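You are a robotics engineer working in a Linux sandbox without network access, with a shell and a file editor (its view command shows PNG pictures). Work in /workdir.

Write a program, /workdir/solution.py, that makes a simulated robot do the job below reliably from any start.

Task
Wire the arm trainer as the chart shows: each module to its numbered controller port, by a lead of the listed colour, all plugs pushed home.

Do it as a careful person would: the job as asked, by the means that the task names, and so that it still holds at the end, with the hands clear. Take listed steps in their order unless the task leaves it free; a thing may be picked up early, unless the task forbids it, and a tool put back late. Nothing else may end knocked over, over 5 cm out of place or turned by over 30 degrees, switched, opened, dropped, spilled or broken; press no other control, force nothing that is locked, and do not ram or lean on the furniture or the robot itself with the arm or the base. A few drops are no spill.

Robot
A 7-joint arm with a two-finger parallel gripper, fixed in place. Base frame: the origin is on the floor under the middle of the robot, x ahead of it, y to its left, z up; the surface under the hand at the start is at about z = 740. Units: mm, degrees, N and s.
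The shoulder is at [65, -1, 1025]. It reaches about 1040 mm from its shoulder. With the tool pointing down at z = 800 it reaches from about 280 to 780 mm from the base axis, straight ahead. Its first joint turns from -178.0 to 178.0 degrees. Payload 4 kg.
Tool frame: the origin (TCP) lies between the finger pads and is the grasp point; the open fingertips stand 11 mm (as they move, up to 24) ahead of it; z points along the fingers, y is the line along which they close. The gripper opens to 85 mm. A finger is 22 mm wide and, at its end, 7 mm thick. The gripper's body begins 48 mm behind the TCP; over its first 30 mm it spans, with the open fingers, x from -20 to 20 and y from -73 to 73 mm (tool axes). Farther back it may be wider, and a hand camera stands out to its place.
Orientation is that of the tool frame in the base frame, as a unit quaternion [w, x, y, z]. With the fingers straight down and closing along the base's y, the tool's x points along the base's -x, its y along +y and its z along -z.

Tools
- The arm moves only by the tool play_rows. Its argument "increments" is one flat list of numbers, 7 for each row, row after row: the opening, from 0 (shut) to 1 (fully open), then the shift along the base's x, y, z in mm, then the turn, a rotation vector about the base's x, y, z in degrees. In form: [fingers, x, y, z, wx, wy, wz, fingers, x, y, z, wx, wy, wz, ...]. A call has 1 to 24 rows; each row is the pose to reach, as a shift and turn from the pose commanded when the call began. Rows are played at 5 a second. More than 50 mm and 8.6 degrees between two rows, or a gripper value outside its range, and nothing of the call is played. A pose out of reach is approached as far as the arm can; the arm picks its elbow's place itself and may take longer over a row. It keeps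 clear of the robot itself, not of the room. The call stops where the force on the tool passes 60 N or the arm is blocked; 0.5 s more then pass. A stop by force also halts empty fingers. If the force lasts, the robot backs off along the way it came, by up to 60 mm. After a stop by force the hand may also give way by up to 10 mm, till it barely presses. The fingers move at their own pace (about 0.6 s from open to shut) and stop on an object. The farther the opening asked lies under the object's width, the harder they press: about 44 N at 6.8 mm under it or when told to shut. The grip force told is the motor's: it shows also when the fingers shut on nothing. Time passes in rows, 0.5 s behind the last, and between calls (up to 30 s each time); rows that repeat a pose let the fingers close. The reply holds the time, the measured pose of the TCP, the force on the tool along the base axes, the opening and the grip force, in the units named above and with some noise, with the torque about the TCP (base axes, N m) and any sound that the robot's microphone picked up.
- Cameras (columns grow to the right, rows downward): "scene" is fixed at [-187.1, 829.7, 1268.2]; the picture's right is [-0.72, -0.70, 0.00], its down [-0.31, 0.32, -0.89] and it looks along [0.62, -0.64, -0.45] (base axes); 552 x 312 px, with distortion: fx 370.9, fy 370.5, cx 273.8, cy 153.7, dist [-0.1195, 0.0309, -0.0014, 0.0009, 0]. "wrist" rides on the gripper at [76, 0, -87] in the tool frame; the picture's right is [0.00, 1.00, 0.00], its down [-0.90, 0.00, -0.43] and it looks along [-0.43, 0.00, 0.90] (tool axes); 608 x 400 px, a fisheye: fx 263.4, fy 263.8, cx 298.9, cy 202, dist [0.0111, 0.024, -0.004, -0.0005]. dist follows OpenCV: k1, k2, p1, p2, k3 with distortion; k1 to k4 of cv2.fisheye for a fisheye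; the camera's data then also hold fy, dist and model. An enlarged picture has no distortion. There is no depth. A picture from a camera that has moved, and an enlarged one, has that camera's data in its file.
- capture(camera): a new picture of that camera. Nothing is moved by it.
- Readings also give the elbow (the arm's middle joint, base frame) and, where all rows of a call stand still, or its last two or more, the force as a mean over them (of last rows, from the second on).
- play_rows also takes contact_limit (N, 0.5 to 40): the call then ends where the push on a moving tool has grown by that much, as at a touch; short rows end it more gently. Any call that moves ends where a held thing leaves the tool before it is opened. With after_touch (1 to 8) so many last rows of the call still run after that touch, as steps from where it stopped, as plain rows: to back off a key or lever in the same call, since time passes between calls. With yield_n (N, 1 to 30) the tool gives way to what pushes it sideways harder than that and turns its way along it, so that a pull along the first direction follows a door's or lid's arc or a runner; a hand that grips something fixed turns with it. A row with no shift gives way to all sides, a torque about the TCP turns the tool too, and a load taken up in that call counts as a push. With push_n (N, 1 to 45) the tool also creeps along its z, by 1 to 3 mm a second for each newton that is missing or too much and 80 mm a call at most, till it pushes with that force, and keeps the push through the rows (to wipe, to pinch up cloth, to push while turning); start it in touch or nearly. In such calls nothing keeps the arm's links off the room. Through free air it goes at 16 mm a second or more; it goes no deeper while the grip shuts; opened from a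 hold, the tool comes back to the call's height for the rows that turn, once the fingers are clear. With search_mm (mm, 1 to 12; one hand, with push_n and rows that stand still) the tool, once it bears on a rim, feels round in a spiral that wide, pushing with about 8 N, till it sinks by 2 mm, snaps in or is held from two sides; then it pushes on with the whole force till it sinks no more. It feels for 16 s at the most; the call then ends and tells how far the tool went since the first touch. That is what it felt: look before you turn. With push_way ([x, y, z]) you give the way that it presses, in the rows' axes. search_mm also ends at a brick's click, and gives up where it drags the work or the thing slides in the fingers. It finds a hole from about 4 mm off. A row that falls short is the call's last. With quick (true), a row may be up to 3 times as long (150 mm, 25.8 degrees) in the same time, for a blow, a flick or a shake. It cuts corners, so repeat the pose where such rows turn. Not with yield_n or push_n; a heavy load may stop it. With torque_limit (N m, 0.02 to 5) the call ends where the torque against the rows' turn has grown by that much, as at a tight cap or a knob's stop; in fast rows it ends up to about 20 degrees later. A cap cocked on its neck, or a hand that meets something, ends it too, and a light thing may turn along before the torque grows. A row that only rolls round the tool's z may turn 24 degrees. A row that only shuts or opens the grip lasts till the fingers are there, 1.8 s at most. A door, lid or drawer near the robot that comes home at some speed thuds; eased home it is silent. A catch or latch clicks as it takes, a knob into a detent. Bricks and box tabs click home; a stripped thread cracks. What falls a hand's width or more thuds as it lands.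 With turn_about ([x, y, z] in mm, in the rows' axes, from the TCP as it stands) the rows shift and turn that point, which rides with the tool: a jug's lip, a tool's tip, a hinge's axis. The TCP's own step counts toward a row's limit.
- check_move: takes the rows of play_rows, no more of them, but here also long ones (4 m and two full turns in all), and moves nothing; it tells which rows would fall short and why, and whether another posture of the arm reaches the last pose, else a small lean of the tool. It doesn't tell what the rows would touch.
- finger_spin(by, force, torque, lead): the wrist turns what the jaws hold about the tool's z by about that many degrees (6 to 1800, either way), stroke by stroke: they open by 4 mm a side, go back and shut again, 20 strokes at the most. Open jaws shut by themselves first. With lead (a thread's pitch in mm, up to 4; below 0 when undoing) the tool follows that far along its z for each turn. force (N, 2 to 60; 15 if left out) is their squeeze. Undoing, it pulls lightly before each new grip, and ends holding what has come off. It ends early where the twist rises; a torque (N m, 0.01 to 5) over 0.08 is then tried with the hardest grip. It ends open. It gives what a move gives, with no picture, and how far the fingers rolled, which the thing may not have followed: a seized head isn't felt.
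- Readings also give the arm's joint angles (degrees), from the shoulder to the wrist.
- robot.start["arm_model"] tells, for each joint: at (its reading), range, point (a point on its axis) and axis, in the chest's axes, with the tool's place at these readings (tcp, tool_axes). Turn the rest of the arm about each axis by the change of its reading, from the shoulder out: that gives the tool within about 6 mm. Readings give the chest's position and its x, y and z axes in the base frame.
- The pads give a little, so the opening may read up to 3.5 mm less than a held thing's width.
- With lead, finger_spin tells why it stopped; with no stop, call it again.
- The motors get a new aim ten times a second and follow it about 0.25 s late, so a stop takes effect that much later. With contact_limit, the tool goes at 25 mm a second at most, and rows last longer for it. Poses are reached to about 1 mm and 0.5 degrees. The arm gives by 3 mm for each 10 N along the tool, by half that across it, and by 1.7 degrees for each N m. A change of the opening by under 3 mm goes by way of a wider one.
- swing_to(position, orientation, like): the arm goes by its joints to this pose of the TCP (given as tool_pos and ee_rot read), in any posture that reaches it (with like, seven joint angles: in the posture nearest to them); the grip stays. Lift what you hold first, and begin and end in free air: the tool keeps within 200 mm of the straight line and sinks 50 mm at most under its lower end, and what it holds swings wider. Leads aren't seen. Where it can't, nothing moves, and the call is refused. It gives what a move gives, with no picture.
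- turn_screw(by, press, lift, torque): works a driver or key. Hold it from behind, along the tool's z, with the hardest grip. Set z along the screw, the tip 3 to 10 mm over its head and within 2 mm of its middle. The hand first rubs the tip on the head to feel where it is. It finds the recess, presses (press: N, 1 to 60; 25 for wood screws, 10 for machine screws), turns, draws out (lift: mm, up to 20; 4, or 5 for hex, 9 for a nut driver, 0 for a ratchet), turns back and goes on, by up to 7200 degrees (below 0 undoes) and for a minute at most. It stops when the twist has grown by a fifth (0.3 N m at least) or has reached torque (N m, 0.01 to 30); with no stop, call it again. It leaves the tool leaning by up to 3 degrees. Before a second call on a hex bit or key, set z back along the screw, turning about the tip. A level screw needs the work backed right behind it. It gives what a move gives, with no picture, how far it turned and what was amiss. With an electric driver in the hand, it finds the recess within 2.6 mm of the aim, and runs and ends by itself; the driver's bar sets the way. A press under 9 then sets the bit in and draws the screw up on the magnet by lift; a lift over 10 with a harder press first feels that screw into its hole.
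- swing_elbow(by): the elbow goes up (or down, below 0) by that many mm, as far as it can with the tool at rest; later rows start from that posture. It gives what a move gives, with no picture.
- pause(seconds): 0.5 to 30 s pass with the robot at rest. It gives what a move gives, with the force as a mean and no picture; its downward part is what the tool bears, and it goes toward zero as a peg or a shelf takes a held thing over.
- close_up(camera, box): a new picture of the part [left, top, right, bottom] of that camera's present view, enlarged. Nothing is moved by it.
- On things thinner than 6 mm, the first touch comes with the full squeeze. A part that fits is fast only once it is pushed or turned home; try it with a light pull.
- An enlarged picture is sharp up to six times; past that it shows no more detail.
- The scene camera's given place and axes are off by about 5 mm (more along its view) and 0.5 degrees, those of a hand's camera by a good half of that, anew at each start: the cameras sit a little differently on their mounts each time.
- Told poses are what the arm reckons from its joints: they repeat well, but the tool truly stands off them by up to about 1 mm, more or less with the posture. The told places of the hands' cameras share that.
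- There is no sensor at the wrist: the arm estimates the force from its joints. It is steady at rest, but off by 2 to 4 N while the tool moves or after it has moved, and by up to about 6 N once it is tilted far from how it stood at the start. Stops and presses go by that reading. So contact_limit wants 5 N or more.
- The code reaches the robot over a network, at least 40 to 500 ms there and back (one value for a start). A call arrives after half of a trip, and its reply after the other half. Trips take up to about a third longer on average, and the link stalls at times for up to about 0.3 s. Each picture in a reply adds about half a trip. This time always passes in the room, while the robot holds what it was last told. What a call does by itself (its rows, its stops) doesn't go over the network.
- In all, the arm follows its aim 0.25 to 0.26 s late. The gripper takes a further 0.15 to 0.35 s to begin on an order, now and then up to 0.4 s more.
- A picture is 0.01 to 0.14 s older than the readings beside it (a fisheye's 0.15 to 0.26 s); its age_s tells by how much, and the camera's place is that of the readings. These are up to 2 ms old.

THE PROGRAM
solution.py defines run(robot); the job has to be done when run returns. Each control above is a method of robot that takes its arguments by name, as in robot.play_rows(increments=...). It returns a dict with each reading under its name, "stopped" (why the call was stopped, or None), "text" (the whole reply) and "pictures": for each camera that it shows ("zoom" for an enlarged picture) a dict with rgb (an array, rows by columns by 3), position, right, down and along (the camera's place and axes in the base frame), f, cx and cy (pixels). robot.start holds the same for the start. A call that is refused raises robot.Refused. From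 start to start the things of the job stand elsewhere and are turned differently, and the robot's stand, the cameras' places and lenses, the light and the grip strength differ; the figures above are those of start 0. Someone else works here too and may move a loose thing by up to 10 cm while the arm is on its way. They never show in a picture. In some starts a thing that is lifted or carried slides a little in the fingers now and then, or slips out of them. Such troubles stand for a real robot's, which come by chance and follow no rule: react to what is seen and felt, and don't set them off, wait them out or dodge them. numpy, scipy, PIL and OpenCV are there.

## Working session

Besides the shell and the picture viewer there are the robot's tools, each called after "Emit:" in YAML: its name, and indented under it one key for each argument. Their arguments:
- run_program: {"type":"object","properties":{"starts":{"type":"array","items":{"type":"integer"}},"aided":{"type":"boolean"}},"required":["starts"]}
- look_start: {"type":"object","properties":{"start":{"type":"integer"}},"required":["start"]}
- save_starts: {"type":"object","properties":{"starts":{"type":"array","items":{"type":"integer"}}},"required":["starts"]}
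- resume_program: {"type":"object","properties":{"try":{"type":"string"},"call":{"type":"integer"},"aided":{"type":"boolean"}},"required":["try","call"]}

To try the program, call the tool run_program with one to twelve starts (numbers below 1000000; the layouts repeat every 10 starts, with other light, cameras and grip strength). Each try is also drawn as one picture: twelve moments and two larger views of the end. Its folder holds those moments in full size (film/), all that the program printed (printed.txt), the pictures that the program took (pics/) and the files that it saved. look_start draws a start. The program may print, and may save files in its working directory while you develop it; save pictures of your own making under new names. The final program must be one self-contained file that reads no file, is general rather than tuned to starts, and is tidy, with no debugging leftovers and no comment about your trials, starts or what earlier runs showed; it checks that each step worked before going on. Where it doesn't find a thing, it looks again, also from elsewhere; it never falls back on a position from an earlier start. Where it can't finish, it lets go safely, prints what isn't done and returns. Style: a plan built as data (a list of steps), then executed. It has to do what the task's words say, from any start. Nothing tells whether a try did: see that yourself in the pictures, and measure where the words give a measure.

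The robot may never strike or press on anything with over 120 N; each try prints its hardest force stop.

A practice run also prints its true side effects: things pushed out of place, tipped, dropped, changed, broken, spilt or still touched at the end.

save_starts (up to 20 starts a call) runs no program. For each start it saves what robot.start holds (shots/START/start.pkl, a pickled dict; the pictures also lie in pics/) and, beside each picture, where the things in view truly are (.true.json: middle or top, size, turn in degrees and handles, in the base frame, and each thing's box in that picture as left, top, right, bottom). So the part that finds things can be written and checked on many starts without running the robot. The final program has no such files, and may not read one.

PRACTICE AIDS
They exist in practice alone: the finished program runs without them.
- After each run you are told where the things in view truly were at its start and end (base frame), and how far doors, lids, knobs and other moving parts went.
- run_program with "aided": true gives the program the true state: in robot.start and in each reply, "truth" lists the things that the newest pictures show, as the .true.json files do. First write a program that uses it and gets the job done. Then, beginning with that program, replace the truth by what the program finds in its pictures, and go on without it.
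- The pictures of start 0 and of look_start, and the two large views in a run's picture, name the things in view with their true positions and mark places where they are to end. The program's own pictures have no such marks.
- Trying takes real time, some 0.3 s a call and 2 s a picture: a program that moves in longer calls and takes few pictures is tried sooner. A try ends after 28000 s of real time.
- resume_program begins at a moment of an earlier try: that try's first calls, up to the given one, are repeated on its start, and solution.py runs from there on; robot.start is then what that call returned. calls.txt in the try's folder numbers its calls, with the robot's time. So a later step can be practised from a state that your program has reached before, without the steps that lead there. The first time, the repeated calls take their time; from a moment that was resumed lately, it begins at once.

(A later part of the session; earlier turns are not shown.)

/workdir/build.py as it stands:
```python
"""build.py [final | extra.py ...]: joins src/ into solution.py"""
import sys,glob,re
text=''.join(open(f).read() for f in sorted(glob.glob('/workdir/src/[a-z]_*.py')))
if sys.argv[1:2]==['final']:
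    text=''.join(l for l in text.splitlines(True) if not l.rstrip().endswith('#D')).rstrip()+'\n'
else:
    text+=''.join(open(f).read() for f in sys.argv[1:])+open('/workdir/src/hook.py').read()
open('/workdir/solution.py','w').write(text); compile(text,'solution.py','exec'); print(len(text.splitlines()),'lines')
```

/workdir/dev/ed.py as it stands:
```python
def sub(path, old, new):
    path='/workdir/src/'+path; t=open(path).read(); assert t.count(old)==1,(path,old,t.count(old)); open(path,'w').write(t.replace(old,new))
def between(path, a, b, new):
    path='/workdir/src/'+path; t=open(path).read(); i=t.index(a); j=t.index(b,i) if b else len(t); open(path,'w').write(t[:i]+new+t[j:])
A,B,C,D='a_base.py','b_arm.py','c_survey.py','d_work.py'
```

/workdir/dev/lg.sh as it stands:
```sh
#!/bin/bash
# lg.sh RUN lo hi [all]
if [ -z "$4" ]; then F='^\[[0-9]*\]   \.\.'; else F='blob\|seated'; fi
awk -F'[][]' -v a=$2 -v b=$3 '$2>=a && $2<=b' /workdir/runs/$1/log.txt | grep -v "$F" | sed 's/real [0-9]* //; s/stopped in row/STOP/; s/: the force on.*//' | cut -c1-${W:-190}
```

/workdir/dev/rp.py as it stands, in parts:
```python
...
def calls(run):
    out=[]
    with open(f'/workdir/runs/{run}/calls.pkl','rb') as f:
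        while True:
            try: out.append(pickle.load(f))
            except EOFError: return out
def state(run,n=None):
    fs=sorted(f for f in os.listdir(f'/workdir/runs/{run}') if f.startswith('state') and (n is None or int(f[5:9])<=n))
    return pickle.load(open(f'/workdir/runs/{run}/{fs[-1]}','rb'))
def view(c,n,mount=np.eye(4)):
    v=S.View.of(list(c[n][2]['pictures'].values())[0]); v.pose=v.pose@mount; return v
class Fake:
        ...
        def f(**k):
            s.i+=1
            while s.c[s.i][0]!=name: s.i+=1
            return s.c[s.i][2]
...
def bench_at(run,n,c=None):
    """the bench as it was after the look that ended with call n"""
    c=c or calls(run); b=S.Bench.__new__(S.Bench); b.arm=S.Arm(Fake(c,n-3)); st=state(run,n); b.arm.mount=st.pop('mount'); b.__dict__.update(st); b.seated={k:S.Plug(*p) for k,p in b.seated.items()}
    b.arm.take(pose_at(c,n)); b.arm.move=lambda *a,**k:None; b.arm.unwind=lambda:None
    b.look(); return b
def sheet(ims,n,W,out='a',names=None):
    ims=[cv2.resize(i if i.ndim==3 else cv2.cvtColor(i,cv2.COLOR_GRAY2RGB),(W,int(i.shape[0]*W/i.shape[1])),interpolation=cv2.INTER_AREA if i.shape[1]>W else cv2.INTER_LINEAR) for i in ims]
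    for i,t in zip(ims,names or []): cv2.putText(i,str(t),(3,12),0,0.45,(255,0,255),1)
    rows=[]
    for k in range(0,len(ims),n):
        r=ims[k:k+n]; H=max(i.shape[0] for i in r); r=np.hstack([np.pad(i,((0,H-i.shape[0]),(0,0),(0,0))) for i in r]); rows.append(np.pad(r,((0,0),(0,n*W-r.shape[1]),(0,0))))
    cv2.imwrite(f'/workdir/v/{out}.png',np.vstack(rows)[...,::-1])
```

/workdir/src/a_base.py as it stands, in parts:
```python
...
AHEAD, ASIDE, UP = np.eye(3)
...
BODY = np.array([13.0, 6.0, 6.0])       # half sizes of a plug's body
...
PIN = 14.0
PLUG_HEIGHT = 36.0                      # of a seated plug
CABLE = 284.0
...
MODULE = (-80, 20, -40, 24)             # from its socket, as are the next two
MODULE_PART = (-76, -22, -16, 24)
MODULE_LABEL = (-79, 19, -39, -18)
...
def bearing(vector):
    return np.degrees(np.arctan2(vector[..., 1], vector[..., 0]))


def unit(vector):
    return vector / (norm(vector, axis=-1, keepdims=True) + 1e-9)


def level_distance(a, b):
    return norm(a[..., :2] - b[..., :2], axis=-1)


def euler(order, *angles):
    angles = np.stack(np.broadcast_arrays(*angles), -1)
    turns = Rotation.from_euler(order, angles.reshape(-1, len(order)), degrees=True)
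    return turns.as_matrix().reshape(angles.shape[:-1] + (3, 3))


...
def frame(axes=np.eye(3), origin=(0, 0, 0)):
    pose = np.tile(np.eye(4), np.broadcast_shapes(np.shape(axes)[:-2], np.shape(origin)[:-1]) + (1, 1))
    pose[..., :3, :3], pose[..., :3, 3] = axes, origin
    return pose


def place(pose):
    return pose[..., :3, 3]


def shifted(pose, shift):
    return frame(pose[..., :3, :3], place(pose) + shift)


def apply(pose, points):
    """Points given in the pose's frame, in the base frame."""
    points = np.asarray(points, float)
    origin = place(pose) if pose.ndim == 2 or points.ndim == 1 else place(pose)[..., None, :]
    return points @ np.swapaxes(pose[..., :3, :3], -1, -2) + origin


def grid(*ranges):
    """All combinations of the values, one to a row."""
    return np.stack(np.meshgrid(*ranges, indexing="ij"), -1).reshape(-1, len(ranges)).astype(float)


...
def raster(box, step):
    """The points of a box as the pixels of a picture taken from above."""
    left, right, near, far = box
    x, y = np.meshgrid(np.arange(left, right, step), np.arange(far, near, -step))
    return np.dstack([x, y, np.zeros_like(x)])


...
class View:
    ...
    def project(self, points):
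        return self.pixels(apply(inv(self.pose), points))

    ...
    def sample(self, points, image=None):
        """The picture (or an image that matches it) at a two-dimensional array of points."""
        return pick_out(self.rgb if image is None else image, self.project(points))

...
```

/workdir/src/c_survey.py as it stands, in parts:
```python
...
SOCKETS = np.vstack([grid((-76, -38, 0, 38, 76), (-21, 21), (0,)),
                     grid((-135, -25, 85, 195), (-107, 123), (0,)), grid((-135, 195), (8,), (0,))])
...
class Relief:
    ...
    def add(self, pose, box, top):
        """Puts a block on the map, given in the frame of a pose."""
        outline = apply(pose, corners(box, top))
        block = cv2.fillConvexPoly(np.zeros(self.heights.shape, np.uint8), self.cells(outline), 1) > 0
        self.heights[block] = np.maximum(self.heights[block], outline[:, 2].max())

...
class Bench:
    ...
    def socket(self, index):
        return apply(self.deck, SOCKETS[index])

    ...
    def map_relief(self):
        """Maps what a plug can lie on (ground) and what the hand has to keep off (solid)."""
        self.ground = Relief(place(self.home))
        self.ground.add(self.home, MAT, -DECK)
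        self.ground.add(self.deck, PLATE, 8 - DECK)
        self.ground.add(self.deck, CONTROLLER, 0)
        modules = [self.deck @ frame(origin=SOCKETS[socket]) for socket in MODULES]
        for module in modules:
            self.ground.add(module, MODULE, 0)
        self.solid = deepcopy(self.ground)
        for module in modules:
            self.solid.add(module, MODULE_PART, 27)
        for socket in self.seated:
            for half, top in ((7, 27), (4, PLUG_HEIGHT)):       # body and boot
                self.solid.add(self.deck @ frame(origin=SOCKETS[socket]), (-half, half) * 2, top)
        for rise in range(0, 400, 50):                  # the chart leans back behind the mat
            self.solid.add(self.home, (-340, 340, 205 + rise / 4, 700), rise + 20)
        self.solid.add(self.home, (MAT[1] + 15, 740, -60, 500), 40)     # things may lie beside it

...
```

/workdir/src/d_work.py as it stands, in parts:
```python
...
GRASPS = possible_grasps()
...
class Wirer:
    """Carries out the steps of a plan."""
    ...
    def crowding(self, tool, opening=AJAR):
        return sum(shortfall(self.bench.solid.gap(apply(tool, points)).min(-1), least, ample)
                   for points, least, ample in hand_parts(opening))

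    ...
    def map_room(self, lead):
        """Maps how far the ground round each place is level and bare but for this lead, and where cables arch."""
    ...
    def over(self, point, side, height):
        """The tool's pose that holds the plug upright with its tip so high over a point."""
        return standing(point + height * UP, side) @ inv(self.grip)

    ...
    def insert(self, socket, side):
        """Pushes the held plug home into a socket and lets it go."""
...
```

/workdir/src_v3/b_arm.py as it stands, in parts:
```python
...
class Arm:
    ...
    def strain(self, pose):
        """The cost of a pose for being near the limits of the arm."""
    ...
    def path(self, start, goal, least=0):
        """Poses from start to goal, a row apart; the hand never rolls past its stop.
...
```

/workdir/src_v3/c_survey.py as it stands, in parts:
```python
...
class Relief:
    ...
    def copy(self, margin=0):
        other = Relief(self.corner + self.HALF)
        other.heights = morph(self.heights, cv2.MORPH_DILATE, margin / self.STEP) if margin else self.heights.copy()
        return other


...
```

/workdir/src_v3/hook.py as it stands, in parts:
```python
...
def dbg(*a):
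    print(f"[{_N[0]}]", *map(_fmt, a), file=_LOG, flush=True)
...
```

Emit:
run_program:
  starts: [31,36]
  aided: true

```text
start 31: the program ran to its end; ended at 108 s after 67 calls; force stops 0; side effects: wr green0 lead b is still touched; picture: runs/016_start31/film.png
truly, at the start (base frame, mm): orange lead middle [331.0, 567.0, 753.0]; orange plug middle [385.0, 487.0, 756.0], turned -39.0 degrees; orange plug middle [412.0, 514.0, 756.0], turned -48.0 degrees; orange lead middle [903.0, 103.0, 753.0]; orange plug middle [822.0, 156.0, 756.0], turned -41.0 degrees; orange plug middle [849.0, 183.0, 756.0], turned -47.0 degrees; yellow lead middle [179.0, 414.0, 753.0]; yellow plug middle [233.0, 334.0, 756.0], turned -39.0 degrees; yellow plug middle [260.0, 361.0, 756.0], turned -48.0 degrees; yellow lead middle [751.0, -51.0, 753.0]; yellow plug middle [670.0, 2.0, 756.0], turned -41.0 degrees; yellow plug middle [697.0, 29.0, 756.0], turned -47.0 degrees; blue lead middle [382.0, 618.0, 753.0]; blue plug middle [436.0, 538.0, 756.0], turned -38.0 degrees; blue plug middle [462.0, 565.0, 756.0], turned -47.0 degrees; blue lead middle [801.0, 1.0, 753.0]
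truly, at the end (base frame, mm): orange lead middle [331.0, 567.0, 753.0]; orange plug middle [385.0, 487.0, 756.0], turned -35.0 degrees; orange plug middle [412.0, 514.0, 756.0], turned -43.0 degrees; orange lead middle [903.0, 103.0, 753.0]; orange plug middle [822.0, 156.0, 756.0], turned -46.0 degrees; yellow lead middle [179.0, 414.0, 753.0]; yellow plug middle [233.0, 334.0, 756.0], turned -35.0 degrees; yellow plug middle [260.0, 361.0, 756.0], turned -43.0 degrees; yellow lead middle [751.0, -51.0, 753.0]; yellow plug middle [670.0, 2.0, 756.0], turned -46.0 degrees; yellow plug middle [697.0, 29.0, 756.0], turned -50.0 degrees; blue lead middle [382.0, 618.0, 753.0]; blue plug middle [436.0, 538.0, 756.0], turned -33.0 degrees; blue plug middle [462.0, 565.0, 756.0], turned -41.0 degrees; blue lead middle [801.0, 1.0, 753.0]; blue plug middle [721.0, 53.0, 756.0], turned -45.0 degrees

start 36: the program ran to its end; ended at 120 s after 68 calls; force stops 0; side effects: wr green0 lead b is still touched; picture: runs/016_start36/film.png
truly, at the start (base frame, mm): orange lead middle [404.0, 486.0, 753.0]; orange plug middle [458.0, 407.0, 756.0], turned -39.0 degrees; orange plug middle [485.0, 434.0, 756.0], turned -48.0 degrees; orange lead middle [977.0, 24.0, 753.0]; orange plug middle [897.0, 76.0, 756.0], turned -41.0 degrees; orange plug middle [923.0, 104.0, 756.0], turned -46.0 degrees; yellow lead middle [253.0, 333.0, 753.0]; yellow plug middle [307.0, 253.0, 756.0], turned -39.0 degrees; yellow plug middle [334.0, 280.0, 756.0], turned -48.0 degrees; yellow lead middle [826.0, -130.0, 753.0]; yellow plug middle [745.0, -78.0, 756.0], turned -41.0 degrees; yellow plug middle [772.0, -50.0, 756.0], turned -46.0 degrees; blue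 lead middle [455.0, 538.0, 753.0]; blue plug middle [509.0, 458.0, 756.0], turned -37.0 degrees; blue plug middle [536.0, 485.0, 756.0], turned -46.0 degrees; blue lead middle [876.0, -79.0, 753.0]
truly, at the end (base frame, mm): orange lead middle [404.0, 486.0, 753.0]; orange plug middle [458.0, 407.0, 756.0], turned -42.0 degrees; orange plug middle [485.0, 434.0, 756.0], turned -52.0 degrees; orange lead middle [977.0, 24.0, 753.0]; orange plug middle [897.0, 76.0, 756.0], turned -37.0 degrees; orange plug middle [923.0, 104.0, 756.0], turned -42.0 degrees; yellow lead middle [253.0, 333.0, 753.0]; yellow plug middle [307.0, 253.0, 756.0], turned -42.0 degrees; yellow plug middle [334.0, 280.0, 756.0], turned -52.0 degrees; yellow lead middle [826.0, -130.0, 753.0]; yellow plug middle [745.0, -78.0, 756.0], turned -37.0 degrees; yellow plug middle [772.0, -50.0, 756.0], turned -42.0 degrees; blue lead middle [455.0, 538.0, 753.0]; blue plug middle [509.0, 458.0, 756.0], turned -41.0 degrees; blue plug middle [536.0, 485.0, 756.0], turned -50.0 degrees; blue lead middle [876.0, -79.0, 753.0]
```

```bash
cd /workdir; for r in 31 36; do grep -h "TRUE\|lay at\|lay turn\|EXP\|CRASH\|Error" runs/016_start$r/log.txt | cut -c1-190 | sed 's/\.0\b//g'; done; ls runs/016_start31/x_*
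```

```text
[23] EXP 0 15
[23] lay at [-357, -71, -24] head -165.00
[26]    TRUE 0.2 least 10 pred hang [-260, -92, 39] boot [-233, -80, 335] pin [0.91, 0.41, 0.1] side 24
[26] lay turn 0.00 high 794.80
[28]    TRUE 0.3 least 23 pred hang [-340, -92, 34] boot [-302, -78, 316] pin [0.68, 0.3, -0.67] side 20
[30]    TRUE 0.4 least 23 pred hang [-406, -84, 39] boot [-364, -72, 303] pin [-0, -0.01, -1] side 15
[32]    TRUE 0.5 least 6 pred hang [-406, -85, 5] boot [-364, -73, 269] pin [0, 0, -1] side 15
[35]    TRUE 0.6 least 7 pred hang [-377, -76, -20] boot [-335, -64, 244] pin [0, 0, -1] side 15
[38]    TRUE 0.7 least 7 pred hang [-178, -23, -142] boot [-136, -12, 122] pin [0, 0, -1] side 15
[39] EXP 1 -65
[39] lay at [-357, -71, -24] head -165.00
[42]    TRUE 1.2 least 10 pred hang [-373, -75, 39] boot [-330, -63, 303] pin [0.01, 0, -1] side 15
[42] lay turn 60.23 high 794.80
[44]    TRUE 1.3 least 23 pred hang [-406, -84, 39] boot [-366, -95, 316] pin [0.55, -0.15, -0.82] side -15
[46]    TRUE 1.4 least 6 pred hang [-406, -85, 6] boot [-366, -96, 283] pin [0.56, -0.15, -0.82] side -16
[49]    TRUE 1.5 least 7 pred hang [-377, -76, -20] boot [-337, -87, 257] pin [0.57, -0.15, -0.81] side -15
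[52]    TRUE 1.6 least 7 pred hang [-168, 1, -150] boot [-128, -10, 127] pin [0.55, -0.15, -0.82] side -15
[53] EXP 2 -85
[53] lay at [34, -6, 6] head 0.00
[56]    TRUE 2.2 least 10 pred hang [-372, -75, 68] boot [-332, -86, 345] pin [0.55, -0.15, -0.82] side -15
[56] lay turn 39.48 high 824.80
[58]    TRUE 2.3 least 23 pred hang [85, -6, 69] boot [116, -38, 333] pin [0.01, -0, -1] side -45
[60]    TRUE 2.4 least 6 pred hang [85, -6, 36] boot [116, -37, 300] pin [0, -0.01, -1] side -46
[63]    TRUE 2.5 least 7 pred hang [55, -5, 10] boot [85, -37, 274] pin [0.01, -0, -1] side -46
[66]    TRUE 2.6 least 7 pred hang [-226, 25, -112] boot [-196, -6, 152] pin [0.01, -0, -1] side -45
[24] EXP 0 -65
[24] lay at [34, -6, 6] head 0.00
[27]    TRUE 0.2 least 10 pred hang [-259, -91, 97] boot [-231, -84, 394] pin [0.96, 0.24, 0.16] side 14
[27] lay turn 0.00 high 851.60
[29]    TRUE 0.3 least 23 pred hang [-107, -47, 90] boot [-71, -62, 375] pin [0.82, 0.03, -0.57] side -25
[31]    TRUE 0.4 least 23 pred hang [85, -6, 96] boot [104, -46, 360] pin [-0, 0, -1] side -64
[33]    TRUE 0.5 least 6 pred hang [85, -6, 36] boot [104, -46, 300] pin [0, -0.01, -1] side -65
[36]    TRUE 0.6 least 7 pred hang [55, -6, 10] boot [73, -45, 274] pin [0, -0, -1] side -64
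[39]    TRUE 0.7 least 7 pred hang [-214, 34, -112] boot [-195, -6, 152] pin [0, 0, -1] side -64
[40] EXP 1 -40
[40] lay at [-357, -71, -24] head -165.00
[43]    TRUE 1.2 least 10 pred hang [49, -6, 69] boot [68, -46, 333] pin [-0, 0.01, -1] side -64
[43] lay turn 34.08 high 824.60
[45]    TRUE 1.3 least 23 pred hang [-406, -84, 69] boot [-363, -88, 334] pin [0.08, -0.01, -1] side -6
[47]    TRUE 1.4 least 6 pred hang [-406, -84, 6] boot [-363, -89, 272] pin [0.08, -0.01, -1] side -5
[50]    TRUE 1.5 least 7 pred hang [-377, -76, -20] boot [-334, -81, 246] pin [0.07, -0.01, -1] side -6
[53]    TRUE 1.6 least 7 pred hang [-178, -6, -143] boot [-134, -11, 122] pin [0.08, -0.01, -1] side -6
[54] EXP 2 -65
[54] lay at [-357, -71, -24] head -165.00
[57]    TRUE 2.2 least 10 pred hang [-373, -75, 39] boot [-329, -80, 305] pin [0.08, -0.01, -1] side -6
[57] lay turn 58.83 high 794.60
[59]    TRUE 2.3 least 23 pred hang [-406, -83, 39] boot [-362, -88, 305] pin [0.08, -0.01, -1] side -6
[61]    TRUE 2.4 least 6 pred hang [-407, -85, 6] boot [-363, -90, 272] pin [0.08, -0.02, -1] side -6
[64]    TRUE 2.5 least 7 pred hang [-377, -76, -20] boot [-333, -81, 245] pin [0.08, -0.02, -1] side -6
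[67]    TRUE 2.6 least 7 pred hang [-178, -7, -143] boot [-134, -12, 123] pin [0.08, -0.02, -1] side -6
runs/016_start31/x_0_5.png
runs/016_start31/x_0_6.png
runs/016_start31/x_0_7.png
runs/016_start31/x_1_4.png
runs/016_start31/x_1_5.png
runs/016_start31/x_1_6.png
runs/016_start31/x_2_4.png
runs/016_start31/x_2_5.png
runs/016_start31/x_2_6.png
```

```bash
cd /workdir && cat > dev/t.py <<'E'
import sys,glob; sys.path.insert(0,'/workdir/dev')
from rp import *
fs=sorted(glob.glob('/workdir/runs/016_start36/x_*.png'))[:6]+sorted(glob.glob('/workdir/runs/016_start31/x_*.png'))[3:]
sheet([cv2.imread(f)[...,::-1] for f in fs],6,310,names=[f[-12:-4] for f in fs])
c=calls('016_start36'); t=c[32][2]['truth']; print({x['name'] for x in t}); print([x for x in t if 'green' in x['name']])
E
python dev/t.py
```

```text
{'orange plug', 'yellow plug', 'yellow lead', 'blue plug', 'orange lead', 'blue lead'}
[]
```

View /workdir/v/a.png

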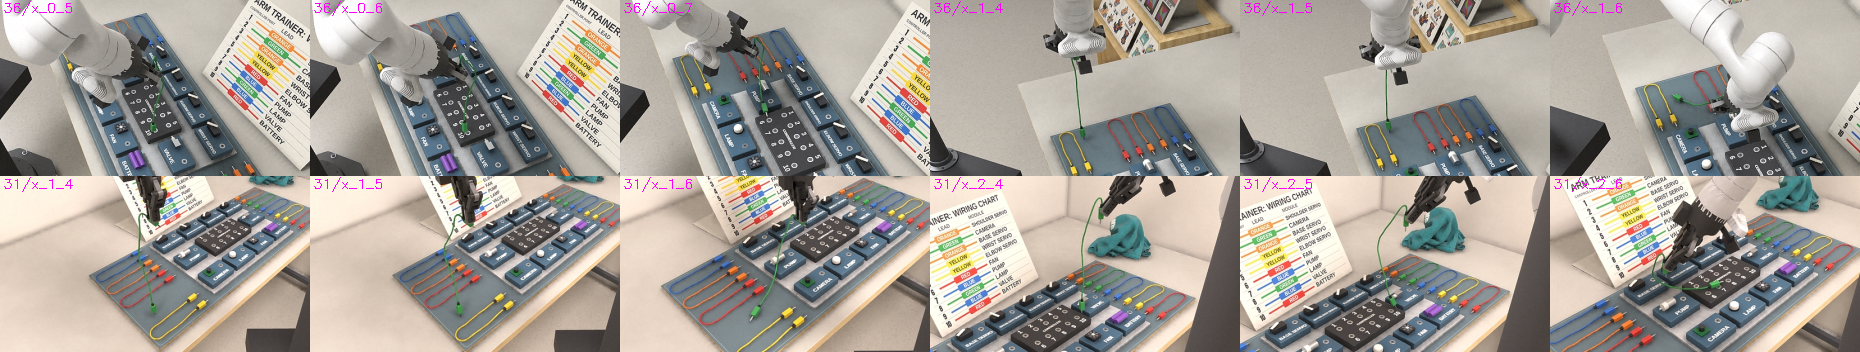

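```bash
cd /workdir && cat > dev/t.py <<'E'
import sys,glob; sys.path.insert(0,'/workdir/dev')
from rp import *
a=cv2.imread('/workdir/runs/016_start31/x_2_5.png')[...,::-1]; b=cv2.imread('/workdir/runs/016_start36/x_1_5.png')[...,::-1]; d=cv2.imread('/workdir/runs/015_start33/x_c.png')[...,::-1]; e=cv2.imread('/workdir/runs/015_start33/x_a.png')[...,::-1]
def crop(i,x0,x1,y0,y1): h,w=i.shape[:2]; return np.clip(255*(i[int(y0*h):int(y1*h),int(x0*w):int(x1*w)]/255.)**0.55,0,255).astype(np.uint8)
sheet([crop(a,.42,.82,0,.5),crop(b,.3,.7,0,.5),crop(e,.35,.75,.38,.88),crop(d,.35,.75,.38,.88)],4,450)
E
python dev/t.py
```

```text
(no output)
```

View /workdir/v/a.png

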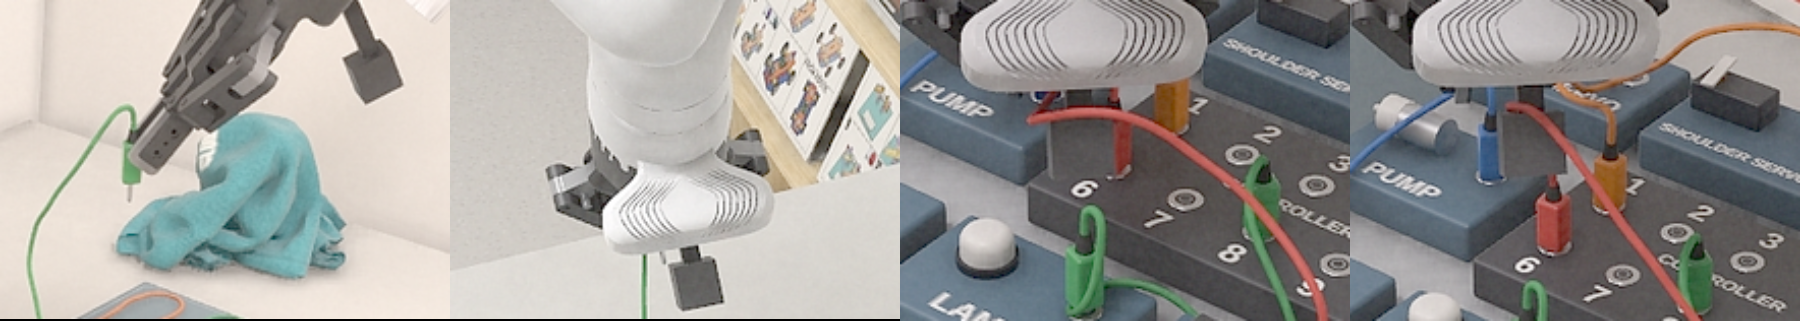

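```bash
cd /workdir && cat > dev/sides.py <<'E'
import sys,re,glob,time; sys.path.insert(0,'/workdir/dev')
from rp import *
S.dbg=S.dbg2=lambda *a:None; S.dbg_top=lambda b:None
def situations(run):
    tops=sorted(int(f[-8:-4]) for f in glob.glob(f'/workdir/runs/{run}/top*.jpg')); out=[]; colour=None; seen=set()
    for l in open(f'/workdir/runs/{run}/log.txt'):
        m=re.match(r'\[(\d+)\] pick (\w+) \[(.*?), (.*?), ',l)
        if m: colour=m[2]; at=(float(m[3]),float(m[4]))
        m=re.match(r'\[(\d+)\] insert (\d+) .* side (\S+)',l)
        if m and m[2] not in seen: seen.add(m[2]); out.append((max(t for t in tops if t<int(m[1])),int(m[2]),float(m[3]),colour,at))
    return out
if __name__=='__main__':
  for run in sys.argv[1:]:
    c=calls(run)
    print(run,'   '.join(f'{s:d}' for s in range(-180,180,30)))
    for n,sock,side,colour,at in situations(run):
        b=bench_at(run,n,c); w=S.Wirer(b.arm,b,[]); p=S.apply(b.deck,[*at,0])
        lead=sorted([q for q in b.loose if q.colour==colour],key=lambda q:S.level_distance(S.place(q.pose),p))[:1]
        w.map_room(lead); w.grip=inv(S.GRASPS.tool[5]); b0=S.bearing(b.deck[:3,0])
        sides=np.arange(-180,180,10); T=w.over(b.socket(sock),sides+b0,-S.PIN)
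        col=S.apply(T,S.CAMERA_BLOCK)[:,None]+np.outer((5,20,35,50),S.UP); gap=b.top.sample(col,w.arch_gaps).min(1)
        st=np.maximum(b.arm.strain(T),b.arm.strain(S.shifted(T,80*S.UP))); cr=w.crowding(T)
        ch=''.join(('#' if s>=1000 else 'X' if k>=1000 else 's' if g<15 else ':' if g<30 else '+' if s+k>10 else '.') for s,k,g in zip(st,cr,gap))
        i=int(round((side+180)/10))%36; print(f'{n:5d} I{sock:2d} {side:5.0f} {ch[:i]}[{ch[i]}]{ch[i+1:]}')
E
python dev/sides.py 013_start31 013_start33; cat > dev/expA.py <<'E'
def rows(robot, shift, rot=(0, 0, 0), n=4, **k):
    return robot.play_rows(increments=[float(x) for i in range(1, n + 1) for x in (25 / 85, *(np.array(shift) * i / n), *(np.array(rot) * i / n))], **k)
def run(robot):
    st = robot.start; pose = frame(Rotation.from_quat(np.roll(st["ee_rot"], -1)).as_matrix(), st["tool_pos"])
    r0 = rows(robot, -45 * pose[:3, 2], n=9, contact_limit=5); p0 = np.array(r0["tool_pos"])
    r = rows(robot, 120 * UP, n=24, contact_limit=5)
    for swerve in (0, 60, -60):
        if not r["stopped"]: break
        pull = unit((np.array(r["force"]) - r0["force"]) * [1, 1, 0]); dbg("pull", bearing(pull) + 44)
        r = rows(robot, p0 - r["tool_pos"], n=2)
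        r = rows(robot, euler("Z", swerve) @ pull * 45, n=9, contact_limit=5)
        r = rows(robot, 120 * UP, n=24, contact_limit=5)
    rows(robot, 60 * UP, n=12, contact_limit=5)
E
python build.py dev/expA.py
```

```text
013_start31 -180   -150   -120   -90   -60   -30   0   30   60   90   120   150
   23 I12   175 XXXXX#####XXXXXX....XXXXXXXXXXXXXXX[X]
   65 I 4   145 ......####............########..[.]...
   87 I15   175 XXXXX####XXXXXXX###################[X]
  143 I 9   155 ..::.####.........+############+.[.]..
  193 I 1   -25 .......###+ss:s[:]:ssss:#########+....
  236 I13   -16 XXXXXX####XXXXXX[:].#################X
  259 I14   175 XXXXX###XXXXXXXX.....XX###XXXXXXXXX[X]
  288 I 0   -15 .......###..:sss[:]:ss::XX######XXX...
  339 I18   -65 XXXXXXX####[X]X::.sss.:ss########XXXXX
  384 I 2   -76 ..XXXX####[.]:XXXXs:sssXX######sXXXX.X
  433 I 7   164 sss:..###sssXXXX.X.+###########:ss[s]:
  494 I17   -55 XXXXX####XXX[X].#####################X
  516 I 8  -155 ss[.]:s####...........##########:XX:ss
  558 I16   -36 XXXX###XXXXXXs[.]...+#########XXXXXXXX
  601 I10    14 XXXXXX######XXXXXss[:]XXXXXXXXXXXXXXXX
  629 I 3    15 .+XXXX####XsXXXssss[s]:##########XXXXX
  672 I11     4 XXXXXXX####XXXXXX:[.]################X
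  700 I 5   -25 sXXXXX####XsXXX[X]:ssXX##########XXXss
  748 I 6   -85 sXXXXX###[.]..XXXXXX.++#########XXXXss
  780 I19   -35 XXXX####XXXXX.[.].+###############XXXX
013_start33 -180   -150   -120   -90   -60   -30   0   30   60   90   120   150
   24 I12   -15 XXXXX###XXXXXXXX[.]...XXXXXXXXXXXXXXXX
   85 I 4   145 .....####..........+##########..[.]...
  108 I 0     5 ......###......:s.[.]..+#######+......
  135 I14   -75 XXXX###XXX[X]XXXXXX..+########XXXXXXXX
  158 I 1     5 ....XX####XsXXXX..[.].+##########.....
  201 I13   -75 XXXXXX####[X]XXXXXX#################XX
  229 I18   -45 XXXXXX####XXX[s]s:ss..:s#########XXXXX
  269 I 2   -71 .XXXXX####.[.]XXXXX+.XXX#########XXX.X
  420 I10   -11 XXXXXXX####XXXXX.[:]ssXXXXXXXXXXXXXXXX
  448 I 3     9 s..XXX####Xs:XX....[.]+###########XXss
  493 I11    -1 XXXXXXX####XXXXXXs[:]#################
  541 I 5   -21 sXXXXX####X:XXX.[.]..+############XXXs
  564 I15   -81 XXXXX#####[X]XXXXX###################X
  632 I 9   -71 sss::####s:[.]......##############ss:s
  684 I16   -31 XXXX####XXXXXss[.]..###########XXXXXXX
  712 I 8  -171 s[.]..s####..........+###########XX:ss
  770 I17   -81 XXXXX####X[X]XX.######################
  981 I 6   -81 sXXXXX###.[.]:XXXXXX.+###########XXXXX
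 1072 I19   -41 XXXX####XXXXX.[.].#################XXX
1692 lines
```

Emit:
resume_program:
  try: "013_start33"
  call: 250

```text
start 33: the program ran to its end; ended at 590 s after 6 calls; force stops 0; side effects: none; picture: runs/017_start33/film.png
truly, at the start (base frame, mm): orange lead middle [389.0, 501.0, 753.0]; orange plug middle [443.0, 421.0, 756.0], turned -39.0 degrees; orange plug middle [470.0, 448.0, 756.0], turned -48.0 degrees; orange lead middle [961.0, 37.0, 753.0]; orange plug middle [881.0, 90.0, 756.0], turned -41.0 degrees; orange plug middle [908.0, 117.0, 756.0], turned -46.0 degrees; yellow lead middle [237.0, 347.0, 753.0]; yellow plug middle [291.0, 267.0, 756.0], turned -39.0 degrees; yellow plug middle [318.0, 294.0, 756.0], turned -48.0 degrees; yellow lead middle [809.0, -116.0, 753.0]; yellow plug middle [729.0, -64.0, 756.0], turned -41.0 degrees; yellow plug middle [756.0, -37.0, 756.0], turned -46.0 degrees; blue lead middle [440.0, 552.0, 753.0]; blue plug middle [494.0, 472.0, 756.0], turned -37.0 degrees; blue plug middle [520.0, 499.0, 756.0], turned -46.0 degrees; blue lead middle [860.0, -65.0, 753.0]
truly, at the end (base frame, mm): orange lead middle [600.0, 326.0, 813.0]; orange plug middle [668.0, 297.0, 791.0], turned -118.0 degrees; orange plug middle [560.0, 260.0, 790.0], turned -40.0 degrees; orange lead middle [961.0, 37.0, 753.0]; orange plug middle [881.0, 90.0, 756.0], turned 45.0 degrees; orange plug middle [908.0, 117.0, 756.0], turned 45.0 degrees; yellow lead middle [237.0, 347.0, 753.0]; yellow plug middle [291.0, 267.0, 756.0], turned -108.0 degrees; yellow plug middle [318.0, 294.0, 756.0], turned -110.0 degrees; yellow lead middle [809.0, -116.0, 753.0]; yellow plug middle [729.0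, -64.0, 756.0], turned 45.0 degrees; yellow plug middle [756.0, -37.0, 756.0], turned 46.0 degrees; blue lead middle [420.0, 325.0, 778.0]; blue plug middle [509.0, 293.0, 790.0], turned -90.0 degrees; blue plug middle [296.0, 403.0, 756.0], turned -125.0 degrees; blue lead middle [860.0, -65.0, 753.0]
```

```bash
cd /workdir; W=150 dev/lg.sh 017_start33 0 100 all | sed 's/ o 2.*\] */ /'
```

```text
[1]   .. play_rows 9 t 574.50 p [508.7, 250.5, 848.0] F [0.8, 0.2, 0.0] 
[2]   .. play_rows 24 t 576.90 p [509.3, 250.9, 878.8] F [2.8, 1.6, -1.9] STOP 8
[2] pull 78.99
[3]   .. play_rows 2 t 578.10 p [507.7, 249.0, 848.0] F [0.8, -0.7, 1.5] 
[4]   .. play_rows 9 t 580.80 p [545.1, 275.2, 847.9] F [0.4, -0.7, -0.2] 
[5]   .. play_rows 24 t 586.30 p [545.3, 275.2, 968.7] F [2.0, 0.3, 1.5] 
[6]   .. play_rows 12 t 589.50 p [545.3, 275.4, 1028.5] F [1.2, -0.3, -0.5] 
[6] END cpu 0.48 real 44.83
```

```bash
cd /workdir && cat > dev/t.py <<'E'
import sys,glob; sys.path.insert(0,'/workdir/dev')
from rp import *
run='013_start31'; c=calls(run); st=state(run,16); D=st['home']
ns=[n for n in range(1,12) if c[n][0]=='close_up']; vs=[view(c,n,st['mount']) for n in ns]+[view(c,n,st['mount']) for n in (14,15,16)]
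# plane sweep: height of best photo-consistency
ims=[]
for m in S.MODULES:
    P=S.SOCKETS[m]+S.raster((-90,0,-25,35),0.5); hs=np.arange(0,36,1.5); cost=[]; col=[]
    for h in hs:
        W=S.apply(D,P+h*S.UP); smp=[]
        for v in vs:
            px=v.project(W)
            if px.min()>0 and (px.max((0,1))<v.rgb.shape[1::-1]).all(): smp.append(v.sample(W).astype(np.float32))
        smp=np.array(smp); smp/=smp.mean((1,2),keepdims=True); cost.append(cv2.GaussianBlur(smp.std(0).sum(-1),(0,0),3)); col.append(np.median(smp,0))
    k=np.argmin(cost,0); H=hs[k]; im=np.take_along_axis(np.array(col),k[None,...,None],0)[0]
    im=np.clip(im*90,0,255).astype(np.uint8); hm=cv2.applyColorMap((H*7).astype(np.uint8),cv2.COLORMAP_JET)[...,::-1].copy()
    for x in (-22,-30,-40): im[::4,int((x+90)*2)]=hm[::4,int((x+90)*2)]=255
    ims.append(np.vstack([im,hm])); print(m,len(smp),[float(np.percentile(H[20:90,int((x+90)*2)-3:int((x+90)*2)+3],85)) for x in (-70,-60,-50,-40,-34,-28,-23,-18)])
sheet(ims,10,180,names=list(S.MODULES))
E
python dev/t.py
```

```text
Traceback (most recent call last):
  File "/workdir/dev/t.py", line 14, in <module>
    smp=np.array(smp); smp/=smp.mean((1,2),keepdims=True); cost.append(cv2.GaussianBlur(smp.std(0).sum(-1),(0,0),3)); col.append(np.median(smp,0))
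                            ~~~~~~~~^^^^^^^^^^^^^^^^^^^^^
numpy.exceptions.AxisError: axis 1 is out of bounds for array of dimension 1
```

View /workdir/v/a.png

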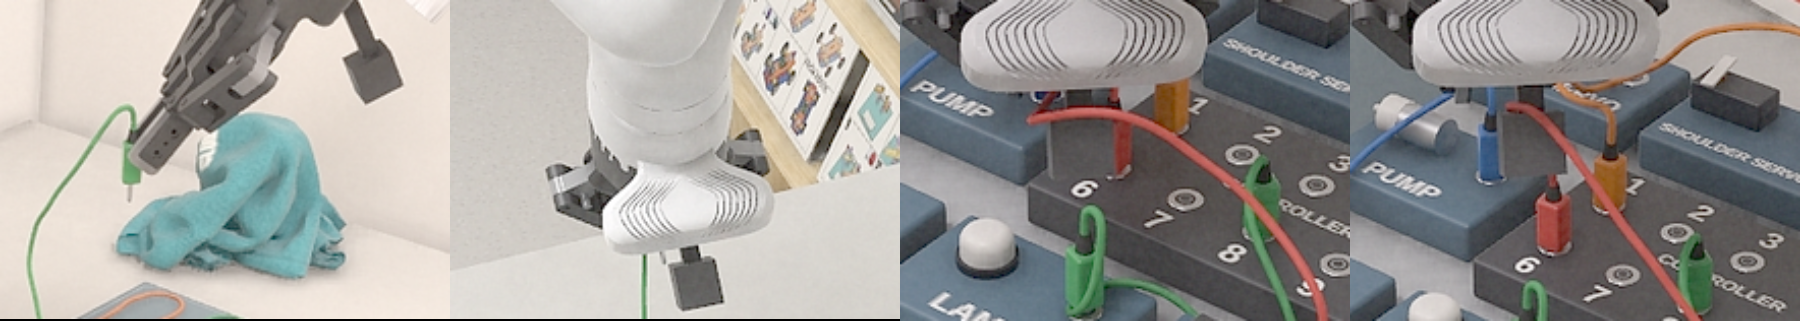

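```bash
cd /workdir && python - <<'E'
t=open('dev/t.py').read()
t=t.replace("if px.min()>0 and (px.max((0,1))<v.rgb.shape[1::-1]).all(): smp.append","if ok(v): smp.append").replace("    for h in hs:","    ok=lambda v:(lambda px:(px.min()>0 and (px.max(0)<v.rgb.shape[1::-1]).all()))(v.project(S.apply(D,S.SOCKETS[m]+S.grid((-72,-18),(-12,20),(0,25)))))\n    for h in hs:")
t=t.replace("for n in (14,15,16)]","for n in (14,15,16)]\nfor r in ('013_start33','013_start35','013_start36'):\n    c2=calls(r); s2=state(r,20)\n    for n in range(1,18):\n        if c2[n][0]=='close_up': v=view(c2,n,s2['mount']); v.pose=D@inv(s2['home'])@v.pose; vs.append(v)")
t=t.replace("smp.std(0).sum(-1)","abs(smp-np.median(smp,0)).mean(0).sum(-1)")
open('dev/t.py','w').write(t)
E
python dev/t.py
```

```text
10 12 [22.5, 28.5, 18.0, 30.224999999999966, 15.0, 0.0, 0.0, 0.0]
11 9 [28.5, 30.0, 24.0, 16.5, 19.5, 16.5, 4.5, 0.0]
12 12 [13.5, 28.5, 13.5, 12.0, 9.0, 25.5, 33.0, 27.0]
13 12 [30.0, 30.0, 28.5, 28.5, 27.0, 33.0, 13.5, 12.0]
14 18 [1.5, 25.5, 34.5, 10.949999999999932, 27.0, 1.5, 13.5, 16.5]
15 13 [25.5, 24.0, 27.0, 21.0, 18.0, 25.5, 6.0, 6.0]
16 12 [12.0, 12.0, 12.0, 12.0, 15.0, 13.5, 24.0, 16.5]
17 10 [34.5, 34.5, 31.5, 18.224999999999966, 10.724999999999966, 7.5, 4.5, 3.0]
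18 12 [31.5, 19.5, 15.0, 18.0, 18.0, 25.724999999999966, 0.0, 4.5]
19 12 [12.0, 24.0, 21.0, 24.0, 9.0, 3.0, 0.0, 0.0]
```

View /workdir/v/a.png

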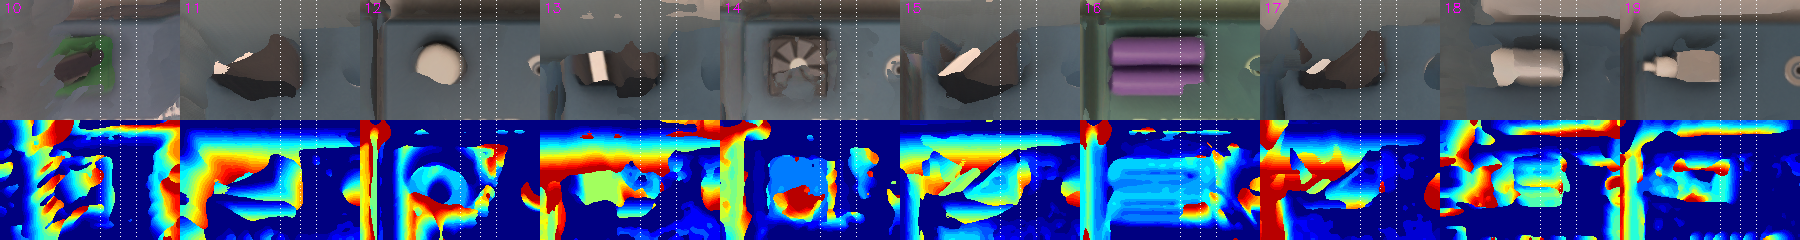

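```bash
cd /workdir/dev && cat > e7.py <<'E'
from ed import *
sub(A,"MODULE_PART = (-76, -22, -16, 24)","MODULE_PART = (-76, -29, -14, 19)")
sub(A,"PLUG_HEIGHT = 36.0 ","PLUG_HEIGHT = 34.0 ")
sub(C,"self.solid.add(module, MODULE_PART, 27)","self.solid.add(module, MODULE_PART, 23)")
sub(C,"((7, 27), (4, PLUG_HEIGHT))","((6.5, 2 * BODY[0]), (3, PLUG_HEIGHT))")
E
python e7.py; cd ..; python build.py; python dev/sides.py 013_start31 013_start35
```

```text
1679 lines
013_start31 -180   -150   -120   -90   -60   -30   0   30   60   90   120   150
   23 I12   175 ...XX#####sssX.........+X+..XXXXXX.[.]
   65 I 4   145 ......####............########..[.]...
   87 I15   175 ...XX####.......###################[.]
  143 I 9   155 ..::.####..........############+.[.]..
  193 I 1   -25 .......###.ss:s[:]:ssss:#########+....
  236 I13   -16 ...XXX####s:ssss[:].#################.
  259 I14   175 ...XX###Xsssss.......++###ssXXXXXX.[.]
  288 I 0   -15 .......###..:sss[:]:ss::XX######sXX...
  339 I18   -65 ...XXXX####[.].::.sss.:ss########XXX..
  384 I 2   -76 ...XXX####[.]:XXXXs:sssXX######sXXXX.X
  433 I 7   164 sss:..###sssXXXX.X.+###########:ss[s]:
  494 I17   -55 ...XX####...[.].#####################+
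  516 I 8  -155 ss[.]:s####...........##########:XX:ss
  558 I16   -36 ss+X###XXsssss[.]...+#########XXXXXX.s
  601 I10    14 ...XXX######ss...ss[:]:sssssssXXXXXX..
  629 I 3    15 ...XXX####ss:XXssss[s]:##########XXXX.
  672 I11     4 ...XXXX####sss::s:[.]################+
  700 I 5   -25 ss:XXX####ssXXX[X]:ssss##########XXXss
  748 I 6   -85 ssXXXX###[.]..XXXXs:..+#########XXXXss
  780 I19   -35 sssX####X.....[.].+###############XXss
013_start35 -180   -150   -120   -90   -60   -30   0   30   60   90   120   150
   23 I12   175 ..+#######ssXX..............XXXXXX.[.]
  107 I 4   125 .....####..............####...[.].....
  129 I 0     5 .....+####..:ssss.[.].................
  155 I14   -75 ..+X###XXs[s]sss.......+++++..XXXXXX..
  178 I 1     5 ....XX####+ssXXs..[.]....######.......
  237 I13   -15 ...XXX####s:.X..[.].+##############Xs.
  260 I18   -55 ...XXXX###+.[.]::.ss..:sss:###XXXXXX..
  397 I 2   -75 ..XXXX###+[.]:XXXX.....XXX##sss:XXXX..
  440 I10   -15 ..+X#########s..[.]ss:ssssssssXXXXXX..
  468 I 3    15 ...XXX###:ss:XX....[.]..#######+XXXXX.
  511 I11     5 ...XXXX####sss:ss:[.].s############Xs.
  558 I 5     5 ss:XX####sssXXX...[.]..########+XXXX:s
  677 I15   175 :ssXX####.......+################Xs[.]
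  705 I 9  -145 sss[s]:###ss:........###########.:ssss
  753 I 8   -85 ssss####.[.]..........########:+:XXsss
  915 I16   -35 ss+####XXsssss[.]...#########+XXXXXX:s
  961 I17   -85 :ssX####X[.]....####################s.
 1170 I19   175 sssX###XX.......###############XXXs[:]
```

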